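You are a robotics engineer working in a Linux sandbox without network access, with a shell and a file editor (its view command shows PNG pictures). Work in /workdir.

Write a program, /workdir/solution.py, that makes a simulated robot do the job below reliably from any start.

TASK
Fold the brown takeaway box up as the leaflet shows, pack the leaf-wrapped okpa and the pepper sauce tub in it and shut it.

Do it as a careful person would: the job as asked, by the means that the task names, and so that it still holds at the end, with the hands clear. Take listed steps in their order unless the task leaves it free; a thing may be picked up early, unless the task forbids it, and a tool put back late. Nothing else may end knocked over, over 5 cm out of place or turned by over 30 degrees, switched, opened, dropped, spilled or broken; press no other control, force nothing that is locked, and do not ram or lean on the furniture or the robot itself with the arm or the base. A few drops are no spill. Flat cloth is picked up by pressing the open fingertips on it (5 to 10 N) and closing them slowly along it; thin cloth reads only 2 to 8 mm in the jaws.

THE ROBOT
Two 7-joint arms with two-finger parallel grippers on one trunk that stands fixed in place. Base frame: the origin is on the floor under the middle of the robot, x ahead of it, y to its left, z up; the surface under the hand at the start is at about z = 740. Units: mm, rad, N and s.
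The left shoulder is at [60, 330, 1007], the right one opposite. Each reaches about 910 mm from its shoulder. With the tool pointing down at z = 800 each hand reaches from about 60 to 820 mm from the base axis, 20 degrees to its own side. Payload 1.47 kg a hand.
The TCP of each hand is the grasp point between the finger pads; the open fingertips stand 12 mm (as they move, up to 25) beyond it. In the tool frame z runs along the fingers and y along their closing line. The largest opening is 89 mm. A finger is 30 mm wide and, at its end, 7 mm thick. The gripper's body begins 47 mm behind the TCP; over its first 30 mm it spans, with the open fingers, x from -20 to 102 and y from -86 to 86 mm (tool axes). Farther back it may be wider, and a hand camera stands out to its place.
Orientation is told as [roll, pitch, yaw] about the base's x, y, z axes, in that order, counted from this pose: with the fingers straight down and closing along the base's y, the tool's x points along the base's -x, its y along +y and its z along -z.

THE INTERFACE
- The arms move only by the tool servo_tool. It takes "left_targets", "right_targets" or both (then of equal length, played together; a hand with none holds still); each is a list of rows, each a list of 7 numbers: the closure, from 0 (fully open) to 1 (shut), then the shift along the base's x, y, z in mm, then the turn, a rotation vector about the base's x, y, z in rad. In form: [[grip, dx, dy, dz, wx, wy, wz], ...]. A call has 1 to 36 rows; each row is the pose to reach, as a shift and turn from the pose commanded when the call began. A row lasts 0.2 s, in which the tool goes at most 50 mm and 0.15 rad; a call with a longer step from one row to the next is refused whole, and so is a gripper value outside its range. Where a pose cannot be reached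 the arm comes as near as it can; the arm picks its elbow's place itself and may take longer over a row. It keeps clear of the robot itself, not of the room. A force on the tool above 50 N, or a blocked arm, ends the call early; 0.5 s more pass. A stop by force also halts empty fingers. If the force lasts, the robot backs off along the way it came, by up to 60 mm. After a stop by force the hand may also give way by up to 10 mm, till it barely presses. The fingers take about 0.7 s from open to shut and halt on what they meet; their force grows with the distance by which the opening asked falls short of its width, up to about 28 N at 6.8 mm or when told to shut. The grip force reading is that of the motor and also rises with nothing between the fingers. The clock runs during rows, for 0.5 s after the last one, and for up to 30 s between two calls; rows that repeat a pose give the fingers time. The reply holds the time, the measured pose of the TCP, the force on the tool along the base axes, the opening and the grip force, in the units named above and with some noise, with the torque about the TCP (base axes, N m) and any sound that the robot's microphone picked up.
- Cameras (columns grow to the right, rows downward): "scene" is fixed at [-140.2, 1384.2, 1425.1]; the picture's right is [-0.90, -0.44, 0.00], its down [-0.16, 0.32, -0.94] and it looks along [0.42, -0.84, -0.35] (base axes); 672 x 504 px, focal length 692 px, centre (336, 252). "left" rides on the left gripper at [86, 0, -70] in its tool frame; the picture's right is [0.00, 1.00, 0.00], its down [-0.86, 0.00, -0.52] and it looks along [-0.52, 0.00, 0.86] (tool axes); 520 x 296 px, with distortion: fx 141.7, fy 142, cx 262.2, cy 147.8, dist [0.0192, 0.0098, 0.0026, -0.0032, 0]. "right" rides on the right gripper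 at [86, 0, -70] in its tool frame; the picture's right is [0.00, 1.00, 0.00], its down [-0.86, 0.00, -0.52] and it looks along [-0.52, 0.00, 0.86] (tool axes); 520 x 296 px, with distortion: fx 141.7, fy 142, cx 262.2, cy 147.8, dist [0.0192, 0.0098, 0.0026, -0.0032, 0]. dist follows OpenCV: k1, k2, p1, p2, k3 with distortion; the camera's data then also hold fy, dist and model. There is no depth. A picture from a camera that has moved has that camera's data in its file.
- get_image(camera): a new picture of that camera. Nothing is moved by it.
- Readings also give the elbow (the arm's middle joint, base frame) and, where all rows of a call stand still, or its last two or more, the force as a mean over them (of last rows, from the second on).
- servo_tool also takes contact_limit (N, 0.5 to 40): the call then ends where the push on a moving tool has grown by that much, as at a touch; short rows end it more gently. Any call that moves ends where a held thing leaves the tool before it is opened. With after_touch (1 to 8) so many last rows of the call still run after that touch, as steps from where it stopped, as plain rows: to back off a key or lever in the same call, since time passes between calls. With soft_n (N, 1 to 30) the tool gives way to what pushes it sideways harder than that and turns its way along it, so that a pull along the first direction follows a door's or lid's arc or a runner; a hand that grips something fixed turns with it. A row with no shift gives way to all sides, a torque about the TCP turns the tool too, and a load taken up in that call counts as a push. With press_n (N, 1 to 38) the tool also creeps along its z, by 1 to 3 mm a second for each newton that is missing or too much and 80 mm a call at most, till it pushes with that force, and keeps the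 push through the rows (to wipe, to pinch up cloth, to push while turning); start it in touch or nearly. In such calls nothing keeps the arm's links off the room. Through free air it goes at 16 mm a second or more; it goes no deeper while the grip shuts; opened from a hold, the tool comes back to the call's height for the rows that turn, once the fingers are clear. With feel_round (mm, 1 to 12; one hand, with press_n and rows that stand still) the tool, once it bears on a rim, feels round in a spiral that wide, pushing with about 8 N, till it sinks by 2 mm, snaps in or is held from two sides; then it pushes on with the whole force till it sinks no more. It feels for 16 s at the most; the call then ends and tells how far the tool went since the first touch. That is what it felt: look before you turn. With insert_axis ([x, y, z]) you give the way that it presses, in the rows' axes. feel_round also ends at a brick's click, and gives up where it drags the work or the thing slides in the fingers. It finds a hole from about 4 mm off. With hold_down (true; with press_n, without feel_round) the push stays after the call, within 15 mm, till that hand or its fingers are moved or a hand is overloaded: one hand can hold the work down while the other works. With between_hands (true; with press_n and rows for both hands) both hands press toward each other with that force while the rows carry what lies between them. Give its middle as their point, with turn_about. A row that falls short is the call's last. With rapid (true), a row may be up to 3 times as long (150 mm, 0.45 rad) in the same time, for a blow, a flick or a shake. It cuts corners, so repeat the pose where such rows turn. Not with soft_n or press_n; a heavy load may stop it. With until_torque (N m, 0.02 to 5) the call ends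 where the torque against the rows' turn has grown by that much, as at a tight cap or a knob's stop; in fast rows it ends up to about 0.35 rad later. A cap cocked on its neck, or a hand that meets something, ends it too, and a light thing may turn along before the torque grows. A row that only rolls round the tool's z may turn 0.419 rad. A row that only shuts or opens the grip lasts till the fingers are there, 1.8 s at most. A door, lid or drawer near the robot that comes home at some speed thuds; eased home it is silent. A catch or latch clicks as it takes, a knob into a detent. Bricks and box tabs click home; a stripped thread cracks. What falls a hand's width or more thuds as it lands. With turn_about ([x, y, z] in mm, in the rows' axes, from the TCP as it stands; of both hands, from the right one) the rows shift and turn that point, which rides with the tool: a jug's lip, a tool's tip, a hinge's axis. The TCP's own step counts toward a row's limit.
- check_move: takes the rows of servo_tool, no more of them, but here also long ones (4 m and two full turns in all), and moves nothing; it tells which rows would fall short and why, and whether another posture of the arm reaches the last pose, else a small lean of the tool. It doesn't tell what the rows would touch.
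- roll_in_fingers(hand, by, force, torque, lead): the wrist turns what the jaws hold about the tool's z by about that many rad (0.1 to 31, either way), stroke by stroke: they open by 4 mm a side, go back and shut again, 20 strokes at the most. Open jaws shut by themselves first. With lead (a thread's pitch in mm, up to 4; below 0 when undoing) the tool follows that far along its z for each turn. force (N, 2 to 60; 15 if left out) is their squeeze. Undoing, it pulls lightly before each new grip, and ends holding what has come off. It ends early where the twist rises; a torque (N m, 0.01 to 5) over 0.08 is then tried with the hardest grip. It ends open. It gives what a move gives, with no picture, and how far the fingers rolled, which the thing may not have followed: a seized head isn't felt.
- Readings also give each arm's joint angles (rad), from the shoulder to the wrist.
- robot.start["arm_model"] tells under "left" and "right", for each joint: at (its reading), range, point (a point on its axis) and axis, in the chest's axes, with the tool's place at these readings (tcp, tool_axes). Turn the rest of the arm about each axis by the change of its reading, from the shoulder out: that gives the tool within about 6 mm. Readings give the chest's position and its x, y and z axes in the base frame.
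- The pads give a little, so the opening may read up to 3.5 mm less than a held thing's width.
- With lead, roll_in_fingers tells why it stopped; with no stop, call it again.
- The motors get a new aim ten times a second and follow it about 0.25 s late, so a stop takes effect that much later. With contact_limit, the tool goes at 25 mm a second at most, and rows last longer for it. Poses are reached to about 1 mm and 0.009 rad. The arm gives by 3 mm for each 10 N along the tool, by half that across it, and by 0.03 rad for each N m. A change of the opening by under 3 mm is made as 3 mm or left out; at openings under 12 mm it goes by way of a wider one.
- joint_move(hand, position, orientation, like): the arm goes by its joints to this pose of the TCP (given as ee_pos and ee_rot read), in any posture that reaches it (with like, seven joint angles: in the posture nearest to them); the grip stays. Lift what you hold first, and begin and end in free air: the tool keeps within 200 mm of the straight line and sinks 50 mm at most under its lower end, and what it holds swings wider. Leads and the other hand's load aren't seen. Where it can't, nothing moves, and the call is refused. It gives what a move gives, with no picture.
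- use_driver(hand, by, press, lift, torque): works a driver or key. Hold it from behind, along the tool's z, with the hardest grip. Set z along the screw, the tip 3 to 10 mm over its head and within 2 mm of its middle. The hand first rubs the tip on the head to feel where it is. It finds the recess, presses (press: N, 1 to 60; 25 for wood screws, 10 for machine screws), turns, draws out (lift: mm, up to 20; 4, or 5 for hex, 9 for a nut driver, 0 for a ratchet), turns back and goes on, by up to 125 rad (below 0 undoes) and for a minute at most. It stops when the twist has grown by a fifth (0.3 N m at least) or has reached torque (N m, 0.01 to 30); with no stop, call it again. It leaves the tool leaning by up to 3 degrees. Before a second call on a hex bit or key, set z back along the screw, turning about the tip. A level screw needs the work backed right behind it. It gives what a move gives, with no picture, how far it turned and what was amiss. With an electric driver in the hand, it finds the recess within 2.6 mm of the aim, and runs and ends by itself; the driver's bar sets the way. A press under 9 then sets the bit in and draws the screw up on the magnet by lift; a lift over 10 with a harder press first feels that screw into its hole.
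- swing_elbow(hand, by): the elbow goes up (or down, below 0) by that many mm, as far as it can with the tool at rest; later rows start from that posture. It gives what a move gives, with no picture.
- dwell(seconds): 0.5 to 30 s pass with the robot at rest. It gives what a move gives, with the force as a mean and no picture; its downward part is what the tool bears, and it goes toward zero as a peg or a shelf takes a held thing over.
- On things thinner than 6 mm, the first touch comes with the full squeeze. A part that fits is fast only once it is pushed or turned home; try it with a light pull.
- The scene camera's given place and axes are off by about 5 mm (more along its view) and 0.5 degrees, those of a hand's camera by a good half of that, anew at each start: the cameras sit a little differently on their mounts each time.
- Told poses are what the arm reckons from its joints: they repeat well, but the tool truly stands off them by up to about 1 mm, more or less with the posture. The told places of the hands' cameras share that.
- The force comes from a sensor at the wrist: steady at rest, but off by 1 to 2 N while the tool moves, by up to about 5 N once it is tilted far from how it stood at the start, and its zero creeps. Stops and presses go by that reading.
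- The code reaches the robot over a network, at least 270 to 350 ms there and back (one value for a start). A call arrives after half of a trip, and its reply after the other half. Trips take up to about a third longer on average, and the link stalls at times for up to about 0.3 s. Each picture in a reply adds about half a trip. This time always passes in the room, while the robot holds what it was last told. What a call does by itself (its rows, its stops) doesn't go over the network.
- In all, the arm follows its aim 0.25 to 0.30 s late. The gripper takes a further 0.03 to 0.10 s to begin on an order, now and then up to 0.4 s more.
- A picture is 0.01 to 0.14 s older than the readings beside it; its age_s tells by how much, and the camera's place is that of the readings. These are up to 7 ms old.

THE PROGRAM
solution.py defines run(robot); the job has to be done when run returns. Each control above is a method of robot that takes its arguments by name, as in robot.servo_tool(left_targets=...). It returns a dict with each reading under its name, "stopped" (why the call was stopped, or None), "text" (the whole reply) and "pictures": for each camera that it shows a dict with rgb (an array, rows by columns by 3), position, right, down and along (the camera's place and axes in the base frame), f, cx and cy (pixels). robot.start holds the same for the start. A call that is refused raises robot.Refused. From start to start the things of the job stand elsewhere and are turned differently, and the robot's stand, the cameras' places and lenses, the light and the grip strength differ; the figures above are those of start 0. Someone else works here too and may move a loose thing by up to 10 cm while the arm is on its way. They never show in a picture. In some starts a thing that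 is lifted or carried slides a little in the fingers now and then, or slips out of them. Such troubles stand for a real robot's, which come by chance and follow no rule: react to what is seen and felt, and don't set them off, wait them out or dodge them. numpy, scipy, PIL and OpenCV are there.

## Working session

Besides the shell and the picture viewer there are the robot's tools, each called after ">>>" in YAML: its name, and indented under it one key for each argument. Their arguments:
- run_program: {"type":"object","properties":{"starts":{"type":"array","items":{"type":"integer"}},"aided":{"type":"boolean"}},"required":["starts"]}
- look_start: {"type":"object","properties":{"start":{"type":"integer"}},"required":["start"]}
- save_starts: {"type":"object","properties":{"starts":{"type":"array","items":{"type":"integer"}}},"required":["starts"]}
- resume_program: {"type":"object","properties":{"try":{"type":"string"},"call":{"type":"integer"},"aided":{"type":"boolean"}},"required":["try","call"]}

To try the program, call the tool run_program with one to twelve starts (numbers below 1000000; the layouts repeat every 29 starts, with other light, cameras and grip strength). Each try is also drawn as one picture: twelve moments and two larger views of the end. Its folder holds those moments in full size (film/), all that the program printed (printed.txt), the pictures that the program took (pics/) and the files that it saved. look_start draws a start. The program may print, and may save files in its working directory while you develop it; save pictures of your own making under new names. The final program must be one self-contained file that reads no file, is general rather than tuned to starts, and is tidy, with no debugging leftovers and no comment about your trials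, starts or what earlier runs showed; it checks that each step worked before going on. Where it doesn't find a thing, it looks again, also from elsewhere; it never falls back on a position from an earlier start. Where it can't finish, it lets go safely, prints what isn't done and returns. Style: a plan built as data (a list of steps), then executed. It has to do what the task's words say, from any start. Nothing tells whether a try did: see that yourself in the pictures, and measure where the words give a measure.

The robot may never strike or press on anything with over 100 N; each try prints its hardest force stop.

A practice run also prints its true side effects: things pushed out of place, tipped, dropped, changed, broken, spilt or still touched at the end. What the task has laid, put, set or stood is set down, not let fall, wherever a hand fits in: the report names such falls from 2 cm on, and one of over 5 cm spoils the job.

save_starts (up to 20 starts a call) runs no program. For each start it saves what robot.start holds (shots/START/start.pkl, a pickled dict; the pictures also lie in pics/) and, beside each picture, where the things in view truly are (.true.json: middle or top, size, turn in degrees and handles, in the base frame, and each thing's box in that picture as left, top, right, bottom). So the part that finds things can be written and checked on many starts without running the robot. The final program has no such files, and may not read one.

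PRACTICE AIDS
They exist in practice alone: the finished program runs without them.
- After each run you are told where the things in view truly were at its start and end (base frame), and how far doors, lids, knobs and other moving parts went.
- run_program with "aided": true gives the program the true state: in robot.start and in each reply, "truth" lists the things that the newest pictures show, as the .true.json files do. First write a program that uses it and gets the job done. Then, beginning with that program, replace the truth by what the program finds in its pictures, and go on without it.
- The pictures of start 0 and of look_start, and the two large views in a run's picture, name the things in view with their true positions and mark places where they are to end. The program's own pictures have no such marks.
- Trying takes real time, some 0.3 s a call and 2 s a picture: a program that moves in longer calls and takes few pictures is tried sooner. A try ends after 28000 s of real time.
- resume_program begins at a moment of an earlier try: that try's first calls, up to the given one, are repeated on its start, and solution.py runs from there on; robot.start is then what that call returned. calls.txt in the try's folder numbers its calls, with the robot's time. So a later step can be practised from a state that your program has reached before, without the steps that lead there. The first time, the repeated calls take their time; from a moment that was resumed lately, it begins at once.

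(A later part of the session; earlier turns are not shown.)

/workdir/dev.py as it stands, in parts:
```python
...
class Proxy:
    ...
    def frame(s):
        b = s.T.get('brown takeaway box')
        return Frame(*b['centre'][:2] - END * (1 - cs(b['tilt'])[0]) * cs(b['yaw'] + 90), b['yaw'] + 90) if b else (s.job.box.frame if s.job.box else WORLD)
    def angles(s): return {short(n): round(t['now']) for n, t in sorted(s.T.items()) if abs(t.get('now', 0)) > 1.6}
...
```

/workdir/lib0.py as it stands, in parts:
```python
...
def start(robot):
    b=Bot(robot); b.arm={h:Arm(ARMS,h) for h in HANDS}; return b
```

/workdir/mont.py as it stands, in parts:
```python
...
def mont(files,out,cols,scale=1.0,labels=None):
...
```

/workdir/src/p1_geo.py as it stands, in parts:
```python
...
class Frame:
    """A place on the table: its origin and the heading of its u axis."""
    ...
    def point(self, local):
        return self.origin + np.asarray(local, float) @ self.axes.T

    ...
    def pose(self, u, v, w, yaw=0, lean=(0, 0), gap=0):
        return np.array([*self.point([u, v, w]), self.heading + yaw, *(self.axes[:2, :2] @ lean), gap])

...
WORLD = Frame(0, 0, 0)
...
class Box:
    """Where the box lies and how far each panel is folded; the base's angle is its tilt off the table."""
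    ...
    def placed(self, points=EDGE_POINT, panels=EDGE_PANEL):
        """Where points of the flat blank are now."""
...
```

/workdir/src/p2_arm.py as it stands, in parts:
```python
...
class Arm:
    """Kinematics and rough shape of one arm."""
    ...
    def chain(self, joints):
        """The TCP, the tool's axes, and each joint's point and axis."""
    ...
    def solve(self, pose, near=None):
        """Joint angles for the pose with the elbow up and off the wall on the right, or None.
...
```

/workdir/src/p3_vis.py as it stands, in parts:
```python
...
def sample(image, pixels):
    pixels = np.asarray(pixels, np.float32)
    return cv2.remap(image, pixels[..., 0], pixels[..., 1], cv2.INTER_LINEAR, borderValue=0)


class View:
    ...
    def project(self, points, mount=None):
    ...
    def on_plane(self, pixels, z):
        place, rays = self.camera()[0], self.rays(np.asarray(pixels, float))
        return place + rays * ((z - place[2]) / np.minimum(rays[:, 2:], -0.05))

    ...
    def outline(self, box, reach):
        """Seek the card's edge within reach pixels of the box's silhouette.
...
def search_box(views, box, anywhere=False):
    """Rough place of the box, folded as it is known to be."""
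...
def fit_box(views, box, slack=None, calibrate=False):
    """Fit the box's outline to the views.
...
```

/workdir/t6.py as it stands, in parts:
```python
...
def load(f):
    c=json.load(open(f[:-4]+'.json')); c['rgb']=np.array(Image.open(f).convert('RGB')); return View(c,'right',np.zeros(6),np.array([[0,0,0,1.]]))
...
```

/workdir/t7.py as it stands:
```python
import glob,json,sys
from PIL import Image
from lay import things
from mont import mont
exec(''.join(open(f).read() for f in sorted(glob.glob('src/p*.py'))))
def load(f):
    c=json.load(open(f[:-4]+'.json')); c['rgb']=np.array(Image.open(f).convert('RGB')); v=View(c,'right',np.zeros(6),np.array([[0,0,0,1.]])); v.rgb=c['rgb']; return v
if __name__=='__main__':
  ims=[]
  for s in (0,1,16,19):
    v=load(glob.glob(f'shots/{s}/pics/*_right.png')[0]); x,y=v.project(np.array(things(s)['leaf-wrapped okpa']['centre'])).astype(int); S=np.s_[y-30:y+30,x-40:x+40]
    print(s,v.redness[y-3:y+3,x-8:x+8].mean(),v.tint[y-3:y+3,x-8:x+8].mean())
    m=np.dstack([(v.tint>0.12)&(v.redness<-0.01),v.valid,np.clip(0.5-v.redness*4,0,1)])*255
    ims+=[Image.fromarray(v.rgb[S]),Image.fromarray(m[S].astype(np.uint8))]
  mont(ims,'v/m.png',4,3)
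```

```bash
cd /workdir && grep -E "fit|chose|==|FAIL" runs/055_start1/log.txt | cut -c1-110 | head -42; echo;  grep -E "fit|chose|==|FAIL" runs/055_start6/log.txt | cut -c1-110 | head -64
```

```text
   fit rrll err -2.0,1.3,0.3 share [0.68 1.   0.77 0.72] doubt 0.4 
   fit rrr err -2.0,1.6,-0.1 share [0.99 0.97 1.  ] doubt 0.5  mount [ 1.7 -0.8 -2.1  0.   0.1  0.1]
   fit lll err -0.8,0.6,0.5 share [1.   0.96 0.99] doubt 0.3  mount [-1.   4.1 -3.3 -0.1 -0.1 -0.1]
== step 0 raise the sides call 22 t=46 {}
   chose [605. 176. 121.] FoldFlap{'hand': 'right', 'yaw': 180, 'name': 'left side'} room 15 0.2s
   fit rl err -0.9,1.4,0.5 share [0.9  0.97] doubt 0.3 
   fit r err -1.7,1.2,-0.1 share [0.95] doubt 0.3 
   fit l err -0.6,0.2,0.4 share [0.99] doubt 0.6  LS 85/83
== step 0 raise the sides call 57 t=130 {'LS': 83}
   chose [430. 215.   0.] FoldFlap{'hand': 'right', 'yaw': 180, 'name': 'right side'} room 15 0.0s
   chose via [518. 196.  61.] Pinch{'hand': 'left', 'side': 'left', 'yaw': 0} room 15 0.0s
   fit l err -0.2,-0.1,0.2 share [1.] doubt 0.8 
   fit l err 0.6,-1.0,0.4 share [0.92] doubt 0.7 
   fit rl err 0.9,-0.6,0.0 share [0.71 1.  ] doubt 0.3 
   fit r err 1.9,-0.8,-0.3 share [0.78] doubt 0.5 
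   fit l err -1.3,-3.4,0.2 share [0.88] doubt 2.9  RS 88/84
   fit l err -110.1,8.2,0.0 share [0.52] doubt 2.8  RS 72/84
   fit l err -113.0,4.4,1.1 share [0.5] doubt 3.7  RS 76/84
   FAILED the box is not where it should be
   fit l err -0.8,-4.5,0.2 share [0.83] doubt 3.7  LS 80/83 RS 89/84
   fit l err -91.0,-11.8,0.6 share [0.53] doubt 3.3  LS 71/83 RS 97/84
   fit l err -105.9,9.9,-0.3 share [0.52] doubt 4.0  LS 97/83 RS 70/84
   FAILED the box is not where it should be
   fit rrll err 0.9,-1.1,0.1 share [0.93 0.57 0.79 1.  ] doubt 0.3  LS 84/83 RS 85/84
== step 1 turn the right ears in call 112 t=258 {'LS': 83, 'RBE': -5, 'RFE': -5, 'RS': 84}
   chose [433. 217.   0.] FoldEars{'hand': 'right'} room 15 0.0s
   fit l err 0.0,0.0,0.0 share [0.89] doubt 1.0 
   fit r err 1.1,-1.4,-0.6 share [0.86] doubt 1.0 
   fit r err 0.9,-1.6,-0.5 share [0.88] doubt 0.5 
   fit l err 1.0,-1.1,-0.2 share [0.85] doubt 0.9  RBE 106/88
== step 1 turn the right ears in call 143 t=346 {'LS': 83, 'RBE': 88, 'RFE': 86, 'RS': 85}
   chose [433. 218.  -0.] FoldEars{'hand': 'right'} room 15 0.0s
   fit l err 0.1,-0.9,-0.4 share [0.84] doubt 0.7 
   fit r err 0.5,-3.2,-1.2 share [0.84] doubt 0.7 
   fit r err 1.4,-1.7,-0.8 share [0.89] doubt 0.5 
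   fit l err 1.3,-0.6,-0.5 share [0.86] doubt 1.0 
== step 1 turn the right ears in call 169 t=406 {'LS': 83, 'RBE': 87, 'RFE': 89, 'RS': 85}
   chose [433. 217.  -0.] FoldEars{'hand': 'right'} room 15 0.0s
   fit l err 0.7,-0.1,-0.7 share [0.87] doubt 0.8 
   fit r err 1.2,-3.2,-1.4 share [0.84] doubt 0.8 
   fit r err 1.9,-1.3,-0.8 share [0.92] doubt 0.5 
   fit l err 0.9,-0.8,0.1 share [0.84] doubt 0.9 

   FAILED stopped (right hand): the arm was blocked (forearm on something outside); the commanded pose is now 
   fit rrll err -4.6,-2.5,0.0 share [0.84 0.15 0.98 0.94] doubt 0.4 
   fit rrr err -0.4,0.1,0.2 share [1.   0.96 0.98] doubt 0.3  mount [ 2.4  1.1  1.6  0.1 -0.3 -0. ]
   fit lll err 1.3,-0.2,0.1 share [1.   0.93 0.98] doubt 0.3  mount [1.2 2.2 1.  0.4 0.1 0. ]
== step 0 raise the sides call 23 t=46 {}
   chose [365. 241.  -9.] FoldFlap{'hand': 'left', 'yaw': 180, 'name': 'left side'} room 15 0.0s
   fit lr err -0.7,-0.2,0.1 share [0.93 0.98] doubt 0.4 
   fit l err -0.1,0.2,0.2 share [0.97] doubt 0.5 
   fit l err -0.4,-0.3,-0.2 share [0.98] doubt 1.1  LS 87/86
== step 0 raise the sides call 52 t=118 {'LBE': -10, 'LFE': -10, 'LS': 86}
   chose [430. 255.   0.] FoldFlap{'hand': 'right', 'yaw': 180, 'name': 'right side'} room 15 1.7s
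   chose via [396. 305.  -4.] Pinch{'hand': 'left', 'side': 'left', 'yaw': 180} room 15 0.2s
   fit l err 1.0,-0.2,-0.3 share [0.95] doubt 0.5 
   fit l err 1.0,-0.0,-0.3 share [0.94] doubt 0.4 
   fit rl err 0.5,0.6,-0.3 share [0.92 0.94] doubt 0.4 
   fit r err -0.9,1.3,-0.3 share [0.98] doubt 0.5 
   fit l err 0.1,-0.1,-0.2 share [0.99] doubt 0.5  RS 86/85
== step 1 turn the right ears in call 94 t=218 {'LBE': -10, 'LFE': -10, 'LS': 86, 'RBE': -7, 'RFE': -7, 'RS': 
   chose [410. 215.  10.] FoldEars{'hand': 'right'} room 15 0.1s
   chose via [420. 235.   5.] Pinch{'hand': 'left', 'side': 'left', 'yaw': 180} room 15 0.0s
   fit l err 0.8,3.0,-0.4 share [0.93] doubt 0.7 
   fit l err 1.1,2.9,-0.3 share [0.85] doubt 0.5 
   fit l err 0.6,1.7,-0.3 share [0.9] doubt 0.5 
   fit r err -0.7,0.3,-0.5 share [0.99] doubt 0.8 
   fit r err -0.1,0.7,-0.4 share [0.95] doubt 0.5 
   fit l err 1.4,-0.4,-0.4 share [0.99] doubt 0.6  RFE 90/86 RBE 114/88
== step 2 turn the left ears in call 133 t=316 {'LBE': -10, 'LFE': -10, 'LS': 86, 'RBE': 88, 'RFE': 86, 'RS': 
   chose [430. 255.   0.] FoldEars{'hand': 'left'} room 15 0.2s
   chose via [419. 236.   5.] Pinch{'hand': 'left', 'side': 'left', 'yaw': 180} room 15 0.0s
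   fit l err 0.5,-0.3,-0.6 share [0.92] doubt 0.5 
   fit l err 0.5,-0.2,-0.2 share [0.99] doubt 0.5 
   fit r err -0.6,0.5,-0.0 share [0.97] doubt 0.5 
   fit l err 0.1,-0.8,0.0 share [1.] doubt 0.6 
   fit l err 0.0,-0.3,-0.0 share [0.98] doubt 0.4 
   fit l err 1.3,0.2,-0.4 share [0.98] doubt 0.6  LFE 95/89 LBE 115/88
== step 3 raise the front wall and lock it call 175 t=426 {'LBE': 88, 'LFE': 89, 'LS': 87, 'RBE': 88, 'RFE': 8
   chose [485. 205.  10.] RollFront{'hand': 'right', 'yaw': -90} room 15 0.0s
   chose via [457. 230.   5.] Pinch{'hand': 'left', 'side': 'left', 'yaw': 180} room 15 0.0s
   fit l err 0.7,0.2,-0.4 share [0.95] doubt 0.5 
   fit l err 1.2,-0.6,-0.3 share [0.96] doubt 0.4 
   fit rl err 0.7,-0.2,-0.2 share [0.99 0.92] doubt 0.4 
   fit r err -0.2,-0.4,-0.2 share [0.97] doubt 0.5 
   fit r err 0.4,-0.3,-0.5 share [0.97] doubt 0.8  IW 28/33
   fit l err 0.9,-0.6,0.1 share [0.99] doubt 0.9 
== step 4 raise the back wall call 224 t=542 {'FW': 89, 'IW': 92, 'LBE': 88, 'LFE': 90, 'LS': 89, 'RBE': 88, '
   chose [450. 170.  50.] TipTray{'hand': 'left', 'side': 'left', 'yaw': 0} room 15 0.6s
   chose via [469. 188.  30.] Pinch{'hand': 'left', 'side': 'left', 'yaw': 180} room 15 0.0s
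   fit l err 0.5,-0.3,-0.2 share [0.97] doubt 0.6 
   fit l err -0.0,0.2,-0.8 share [0.8] doubt 0.5 
   fit l err 0.1,-1.4,-0.5 share [1.] doubt 0.4 
   fit l err -1.1,-0.5,0.4 share [0.84] doubt 1.0  B 41/41 BW 41/42
== step 5 fold the left wing call 246 t=608 {'BW': 42, 'FW': 89, 'IW': 92, 'LBE': 87, 'LFE': 90, 'LS': 89, 'RB
   chose [430. 110.  50.] FoldFlap{'hand': 'left', 'yaw': 180, 'name': 'left wing'} room 15 0.0s
   chose via [439. 139.  49.] Pinch{'hand': 'left', 'side': 'left', 'yaw': 180} room 15 0.0s
   fit l err -1.2,-1.2,0.3 share [0.81] doubt 0.7 
   fit l err -0.6,-0.6,-0.3 share [0.88] doubt 0.9 
   fit lr err -0.9,1.3,-0.3 share [0.81 0.97] doubt 0.6 
   fit l err -0.8,-0.8,-0.1 share [0.92] doubt 0.7 
   fit l err -0.5,-0.9,-0.2 share [0.92] doubt 1.0  LW 99/97
== step 6 fold the flap call 285 t=698 {'BW': 39, 'FW': 89, 'IW': 92, 'LBE': 87, 'LFE': 90, 'LLW': 97, 'LS': 8
   chose [440. 110.  85.] FoldFlap{'hand': 'left', 'yaw': 90, 'name': 'flap'} room 15 0.0s
   chose via [433. 109.  67.] Pinch{'hand': 'left', 'side': 'left', 'yaw': 180} room 15 0.0s
   fit l err -0.6,-1.1,-0.4 share [0.85] doubt 0.9 
   fit l err -1.2,-0.7,0.0 share [0.76] doubt 1.3 
```

```bash
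cd /workdir && ls runs/055_start6/pics | sed 's/.json//;s/.png//' | uniq | tr '\n' ' '; ls runs/055_start1/pics | sed 's/.json//;s/.png//' | uniq | tr '\n' ' '; cat mont.py; ls runs/055_start6/film; cat lay.py
```

```text
000_left 000_right 000_scene 003_right 006_right 009_left 011_left 014_right 016_right 019_right 024_left 027_left 029_left 035_left 036_right 041_left 069_left 073_left 080_left 086_right 087_left 092_right 120_left 123_left 130_left 135_left 138_right 155_right 165_left 168_left 175_left 182_right 185_left 202_left 212_left 215_left 222_left 227_right 228_left 233_right 240_right 265_left 268_left 275_left 278_left 289_left 293_left 299_left 303_left 304_right 308_left 331_left 334_left 340_left 345_left 346_right 350_left 372_left 376_left 378_right 382_left 404_left 407_left 415_left 418_left 421_right 423_right 425_left 427_left 429_right 432_right 434_right 440_right 449_left 452_right 454_right 456_left 459_left 461_right 464_right 466_right 471_right 480_left 486_right 489_right 491_right 496_right 507_left 512_right 515_right 517_right 522_right 533_left 536_right 540_right 543_left 545_left 547_right 550_right 552_right 557_right 567_left 572_right 575_right 577_right 582_right 593_left 000_left 000_right 000_scene 002_right 005_right 008_left 010_left 013_right 016_right 018_right 024_left 026_left 029_left 037_right 038_left 044_right 076_left 080_left 088_left 095_right 096_left 100_right 129_left 131_left 134_right 137_right 139_left 141_left 147_left 150_right 167_right 177_left 182_left 185_right 196_right 206_left 210_left 214_right 225_right 235_left 239_left 242_right 253_right 263_left 267_left 270_right 281_right 291_left 295_left 298_right 309_right 318_left import sys
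from PIL import Image, ImageDraw
def mont(files,out,cols,scale=1.0,labels=None):
    ims=[Image.open(f).convert('RGB') if isinstance(f,str) else f for f in files]
    ims=[i.resize((int(i.width*scale),int(i.height*scale)),Image.LANCZOS) for i in ims]
    w=max(i.width for i in ims);h=max(i.height for i in ims)
    rows=(len(ims)+cols-1)//cols
    M=Image.new('RGB',(w*cols,h*rows))
    for k,i in enumerate(ims):
        M.paste(i,((k%cols)*w,(k//cols)*h))
        if labels: ImageDraw.Draw(M).text(((k%cols)*w+3,(k//cols)*h+3),str(labels[k]),fill=(255,255,0))
    M.save(out)
00_0s.png
01_43s.png
02_79s.png
03_144s.png
04_214s.png
05_307s.png
06_437s.png
07_612s.png
08_799s.png
09_996s.png
10_1168s.png
11_1317s.png
import json,glob,numpy as np
def things(s):
    T={}
    for f in glob.glob(f'/workdir/shots/{s}/pics/*.true.json'):
        for t in json.load(open(f))['things']: T[t['name']]=t
    return T
def poly(t):
    a=np.radians(t['yaw']); M=np.array([[np.cos(a),-np.sin(a)],[np.sin(a),np.cos(a)]]); w,d=t['size'][:2]
    return np.array(t['centre'][:2])+(np.array([[-1,-1],[1,-1],[1,1],[-1,1]])*[w/2,d/2])@M.T
if __name__=='__main__':
  for s in range(29):
    T=things(s); b=T['brown takeaway box']; o=f"{s:2d} box {b['centre'][0]:.0f},{b['centre'][1]:.0f},{b['yaw']+90:.0f}"
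    for n in ('serving board','box leaflet'):
        if n in T:
            p=poly(T[n]); p=p[np.argsort(-p[:,1])[:2]]; o+=f" | {n[-5:]} "+' '.join('%d,%d'%tuple(x) for x in p)
    for n in ('leaf-wrapped okpa','pepper sauce tub'):
        if n in T: o+=" | %d,%d,%d"%(*T[n]['centre'][:2],T[n]['yaw'])
    print(o,[n for n in T if not n.startswith(('brown','serving','box','leaf','pepper'))])
```

View /workdir/runs/055_start6/film.png

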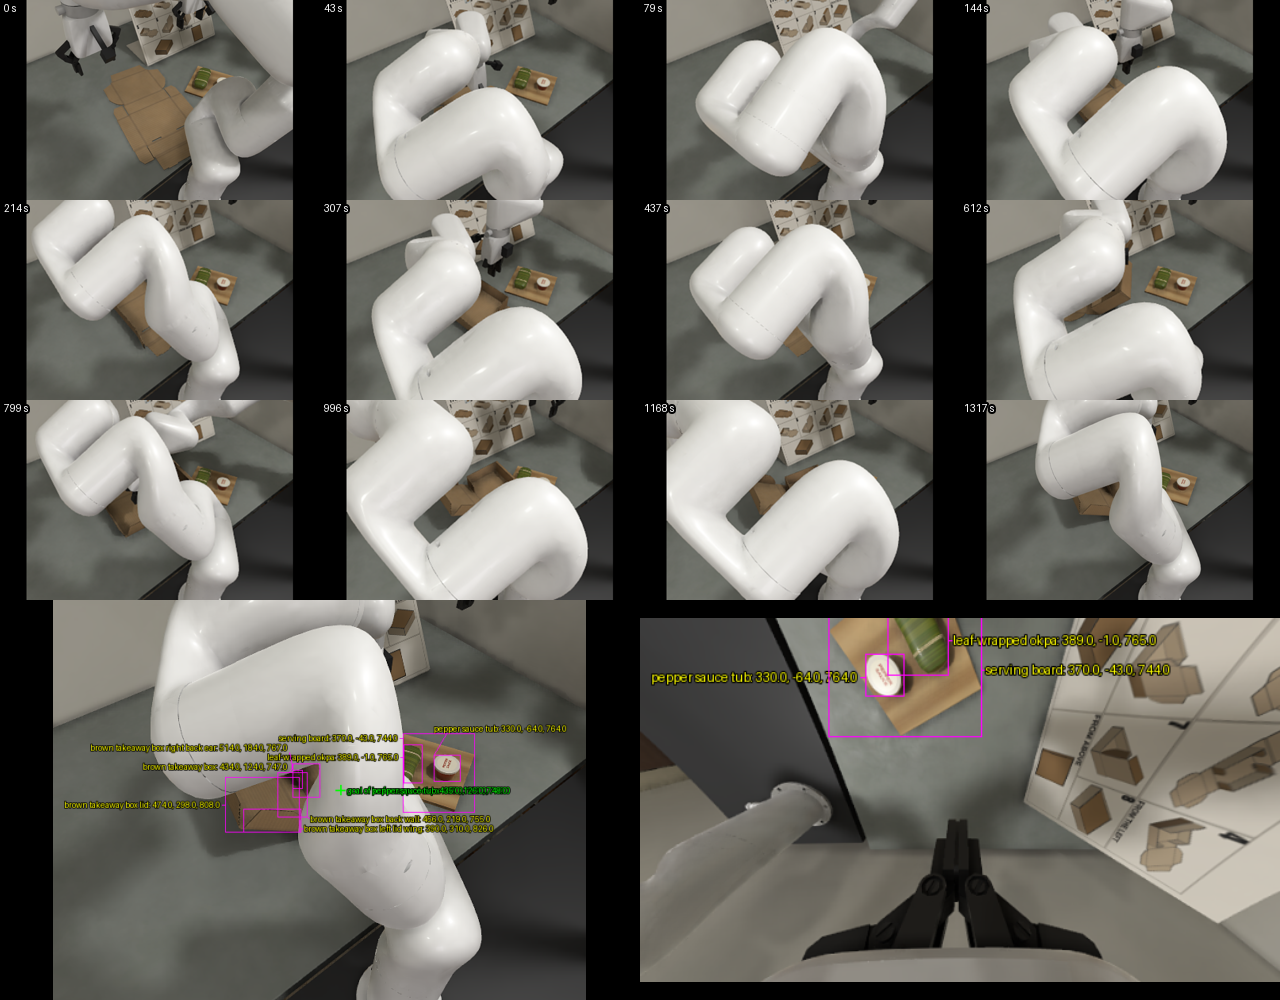

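```bash
cd /workdir && cat > t8.py <<'E'
import pickle,sys,glob
exec(''.join(open(f).read() for f in sorted(glob.glob('src/p*.py'))))
from mont import mont
st=pickle.load(open('shots/6/start.pkl','rb'))
a=Arm(st,'right')
print(st['right_joint angles'],st['right_elbow'],st['right_ee_pos'])
for j in ([0.9,-0.4,-0.3,2.2,-0.1,1.3,-2.5],[1,-0.4,-0.4,2.2,-0.1,1.3,-2.4],st['right_joint angles']):
    print(a.chain(np.array(j))[2][[0,3,4,5]].round().tolist(),a.chain(np.array(j))[0].round())
j=a.solve(WORLD.pose(380,-150,280,0,gap=89)); print(j.round(2),a.chain(j)[2][3].round())
mont(['shots/6/pics/000_scene.png','runs/055_start6/pics/003_right.png','runs/055_start6/pics/006_right.png','runs/055_start6/pics/009_left.png'],'v/m.png',2)
E
python3 t8.py; head -5 runs/055_start6/calls.txt; grep -c leant runs/055_*/log.txt; grep leant runs/055_*/log.txt | cut -c1-200
```

```text
[0.183, 0.284, 0.471, 1.663, -0.136, 1.227, -2.459] [181.0, -282.9, 1275.1] [516.4, -23.2, 984.8]
[[60.0, -330.0, 1007.0], [30.0, -393.0, 1297.0], [315.0, -187.0, 1289.0], [315.0, -187.0, 1289.0]] [ 378. -134. 1044.]
[[60.0, -330.0, 1007.0], [40.0, -399.0, 1296.0], [322.0, -192.0, 1284.0], [322.0, -192.0, 1284.0]] [ 377. -132. 1038.]
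[[60.0, -330.0, 1007.0], [181.0, -283.0, 1275.0], [457.0, -71.0, 1232.0], [457.0, -71.0, 1232.0]] [516. -24. 985.]
[ 0.94 -0.41 -0.36  2.23 -0.15  1.3  -2.49] [  33. -399. 1296.]
1 2.1 s joint_move
2 3.3 s joint_move
3 3.7 s get_image
4 7.8 s joint_move
5 8.1 s get_image
runs/055_start0/log.txt:0
runs/055_start1/log.txt:0
runs/055_start6/log.txt:2
runs/055_start6/log.txt:1 J r:79,-384,280.0 g89 box=364,241,-9,t0 j[ 0.9 -0.4 -0.3  2.2 -0.1  1.3 -2.5] the right forearm leant on something, up to 20 N stopped (right hand): the arm was blocked (fore
runs/055_start6/log.txt:2 J r:59,-353,279.5 g89 j[ 1.  -0.4 -0.4  2.2 -0.1  1.3 -2.4] the right forearm leant on something, up to 5 N
```

View /workdir/v/m.png

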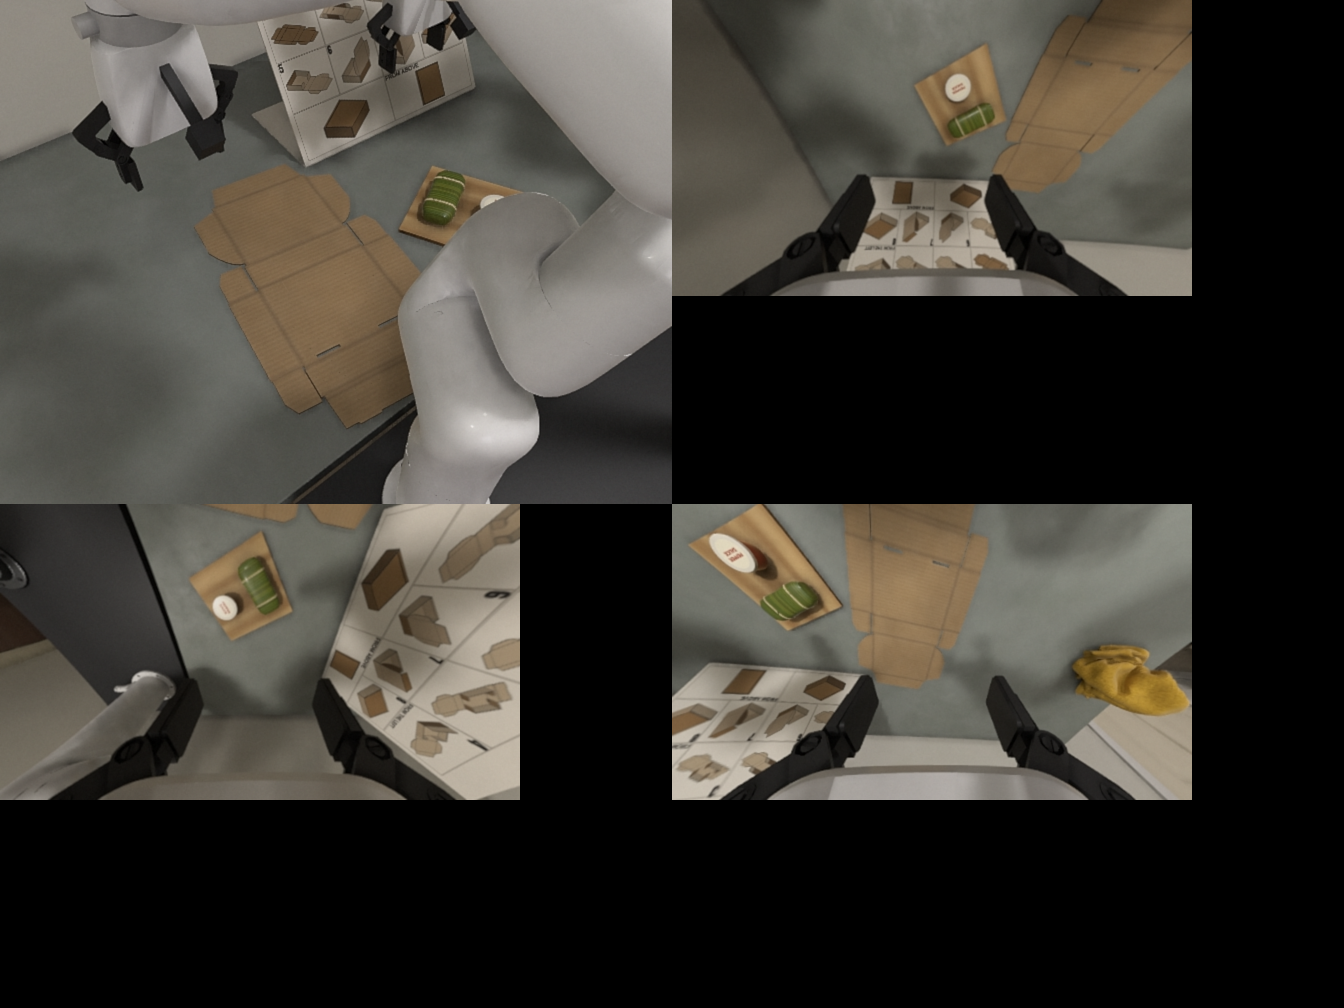

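```bash
cd /workdir && cat > t9.py <<'E'
from t7 import *
import pickle
v=load('runs/055_start6/pics/003_right.png')
print(v.on_plane([[35,30],[100,125],[150,195]],740).round())
v=load('runs/055_start6/pics/006_right.png')
print(v.on_plane([[215,211],[260,211],[305,211]],740).round())
ims=[]
for s in range(29):
    st=pickle.load(open(f'shots/{s}/start.pkl','rb'))
    v=load(glob.glob(f'shots/{s}/pics/*_right.png')[0])
    xs,ys=np.meshgrid(np.arange(250,650,4.),np.arange(-800,-300,4.),indexing='ij')
    px=v.project(np.dstack([xs,ys,740+0*xs])); im=sample(v.rgb,px)
    ims.append(Image.fromarray(im[::-1,::-1]))
    print(s,np.round(st['right_elbow']).astype(int),end='; ')
from PIL import ImageDraw
for im in ims:
    d=ImageDraw.Draw(im)
    for y in (-400,-500,-600): x=(-304-y)/4; d.line([(x,0),(x,12)],fill=(255,0,0))
mont(ims,'v/m.png',8,1.2,list(range(29)))
E
python3 t9.py
```

```text
[[ 246. -531.  740.]
 [ 429. -537.  740.]
 [ 696. -518.  740.]]
[[ 223. -496.  740.]
 [ 403. -497.  740.]
 [ 585. -496.  740.]]
0 [  48 -349 1304]; 1 [ 100 -384 1297]; 2 [  74 -334 1304]; 3 [  94 -412 1291]; 4 [ 193 -518 1196]; 5 [  96 -498 1250]; 6 [ 181 -283 1275]; 7 [  99 -305 1301]; 8 [ 126 -477 1258]; 9 [  88 -311 1303]; 10 [  76 -462 1273]; 11 [ 117 -292 1297]; 12 [  73 -351 1304]; 13 [  70 -381 1300]; 14 [ 122 -292 1296]; 15 [  76 -351 1304]; 16 [  42 -441 1283]; 17 [  53 -542 1216]; 18 [  52 -498 1253]; 19 [  46 -211 1280]; 20 [ 106 -299 1300]; 21 [ 120 -435 1279]; 22 [ 183 -429 1260]; 23 [ 103 -302 1300]; 24 [  74 -266 1297]; 25 [  92 -386 1298]; 26 [  52 -338 1304]; 27 [ 110 -483 1257]; 28 [  72 -466 1272]; 
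```

View /workdir/v/m.png

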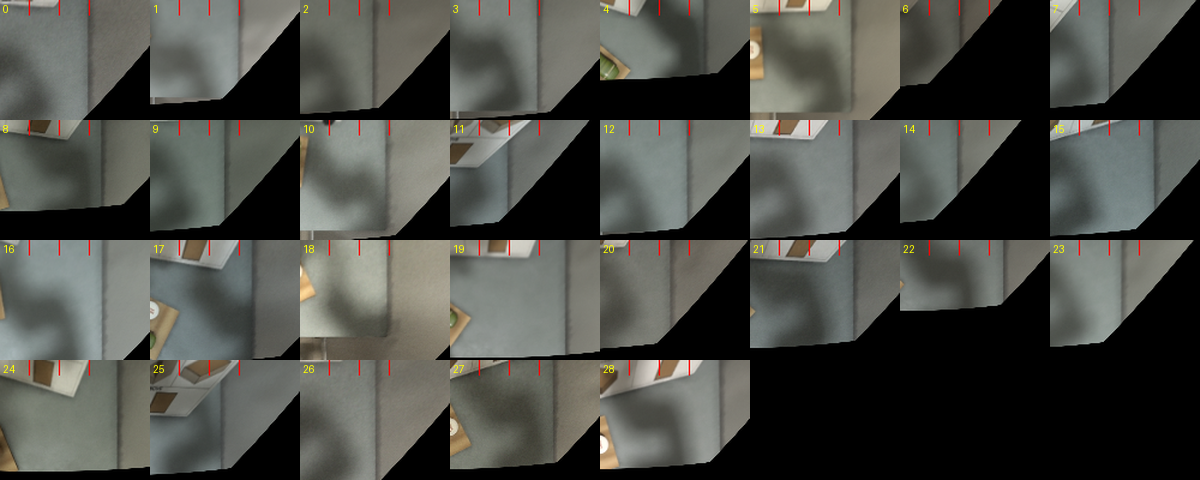

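```bash
cd /workdir && cat > t10.py <<'E'
from t7 import *
import pickle
from PIL import ImageDraw
def show(run,tag,name,angles={},unknown=(),place=None):
    d=glob.glob(f'runs/{run}*')[0]; st=pickle.load(open(f'{d}/state_{tag}.pkl','rb')); v=load(f'{d}/pics/{name}.png'); v.hand=name.split('_')[1]; v.mount=st['mounts'][v.hand]
    b=Box(Frame(*(place or st['place'])),st['angles']|angles)
    b=search_box([v],b) if place is None else b
    b,sh,db=fit_box([v],b,{n:8 if n in unknown else 2 for n,a in b.angles.items() if a})
    pts,pan,pix,nor,n=v.outline(b,2.5)
    im=Image.fromarray(v.rgb).resize((1040,592),Image.BICUBIC); D=ImageDraw.Draw(im)
    for p in v.project(b.placed()): D.point(tuple(2*p+1),fill=(0,0,255))
    for p in pix: D.ellipse([*(2*p-0.5),*(2*p+2.5)],fill=(0,255,0))
    print(name,b.frame.place.round(1),np.round(sh,2),n,{k:round(x,1) for k,x in db.items()})
    return im,v
if __name__=='__main__':
    a,v=show('055_start1',1,'100_right',{'right front ear':0,'right back ear':0,'right side':0},place=(433,215,-1))
    a,v=show('055_start1',1,'129_left',{'right front ear':-5,'right back ear':-5},place=(433,216,0))
    b,w=show('055_start0',1,'111_left' if 0 else sorted(glob.glob('runs/055_start0/pics/1*_left.png'))[0].split('/')[-1][:-4],{'right front ear':-10,'right back ear':-10},place=(430,217,0))
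    t=Image.fromarray(np.clip(v.tint*500+60,0,255).astype(np.uint8)).convert('RGB').resize((1040,592))
    mont([a,t,b],'v/m.png',2,0.75)
E
python3 t10.py
```

```text
100_right [ 4.329e+02  2.142e+02 -3.000e-01] [0.76] 90 {'left side': np.float64(0.9), 'left front ear': np.float64(1.4), 'left back ear': np.float64(1.5), 'place': np.float64(0.5)}
129_left [4.314e+02 2.162e+02 2.000e-01] [0.89] 88 {'left side': np.float64(0.9), 'left front ear': np.float64(1.4), 'left back ear': np.float64(1.0), 'right side': np.float64(0.9), 'right front ear': np.float64(1.4), 'right back ear': np.float64(1.0), 'place': np.float64(2.5)}
119_left [4.307e+02 2.166e+02 3.000e-01] [0.99] 118 {'left side': np.float64(0.7), 'left front ear': np.float64(1.0), 'left back ear': np.float64(1.0), 'right side': np.float64(0.7), 'right front ear': np.float64(0.9), 'right back ear': np.float64(1.0), 'place': np.float64(1.5)}
```

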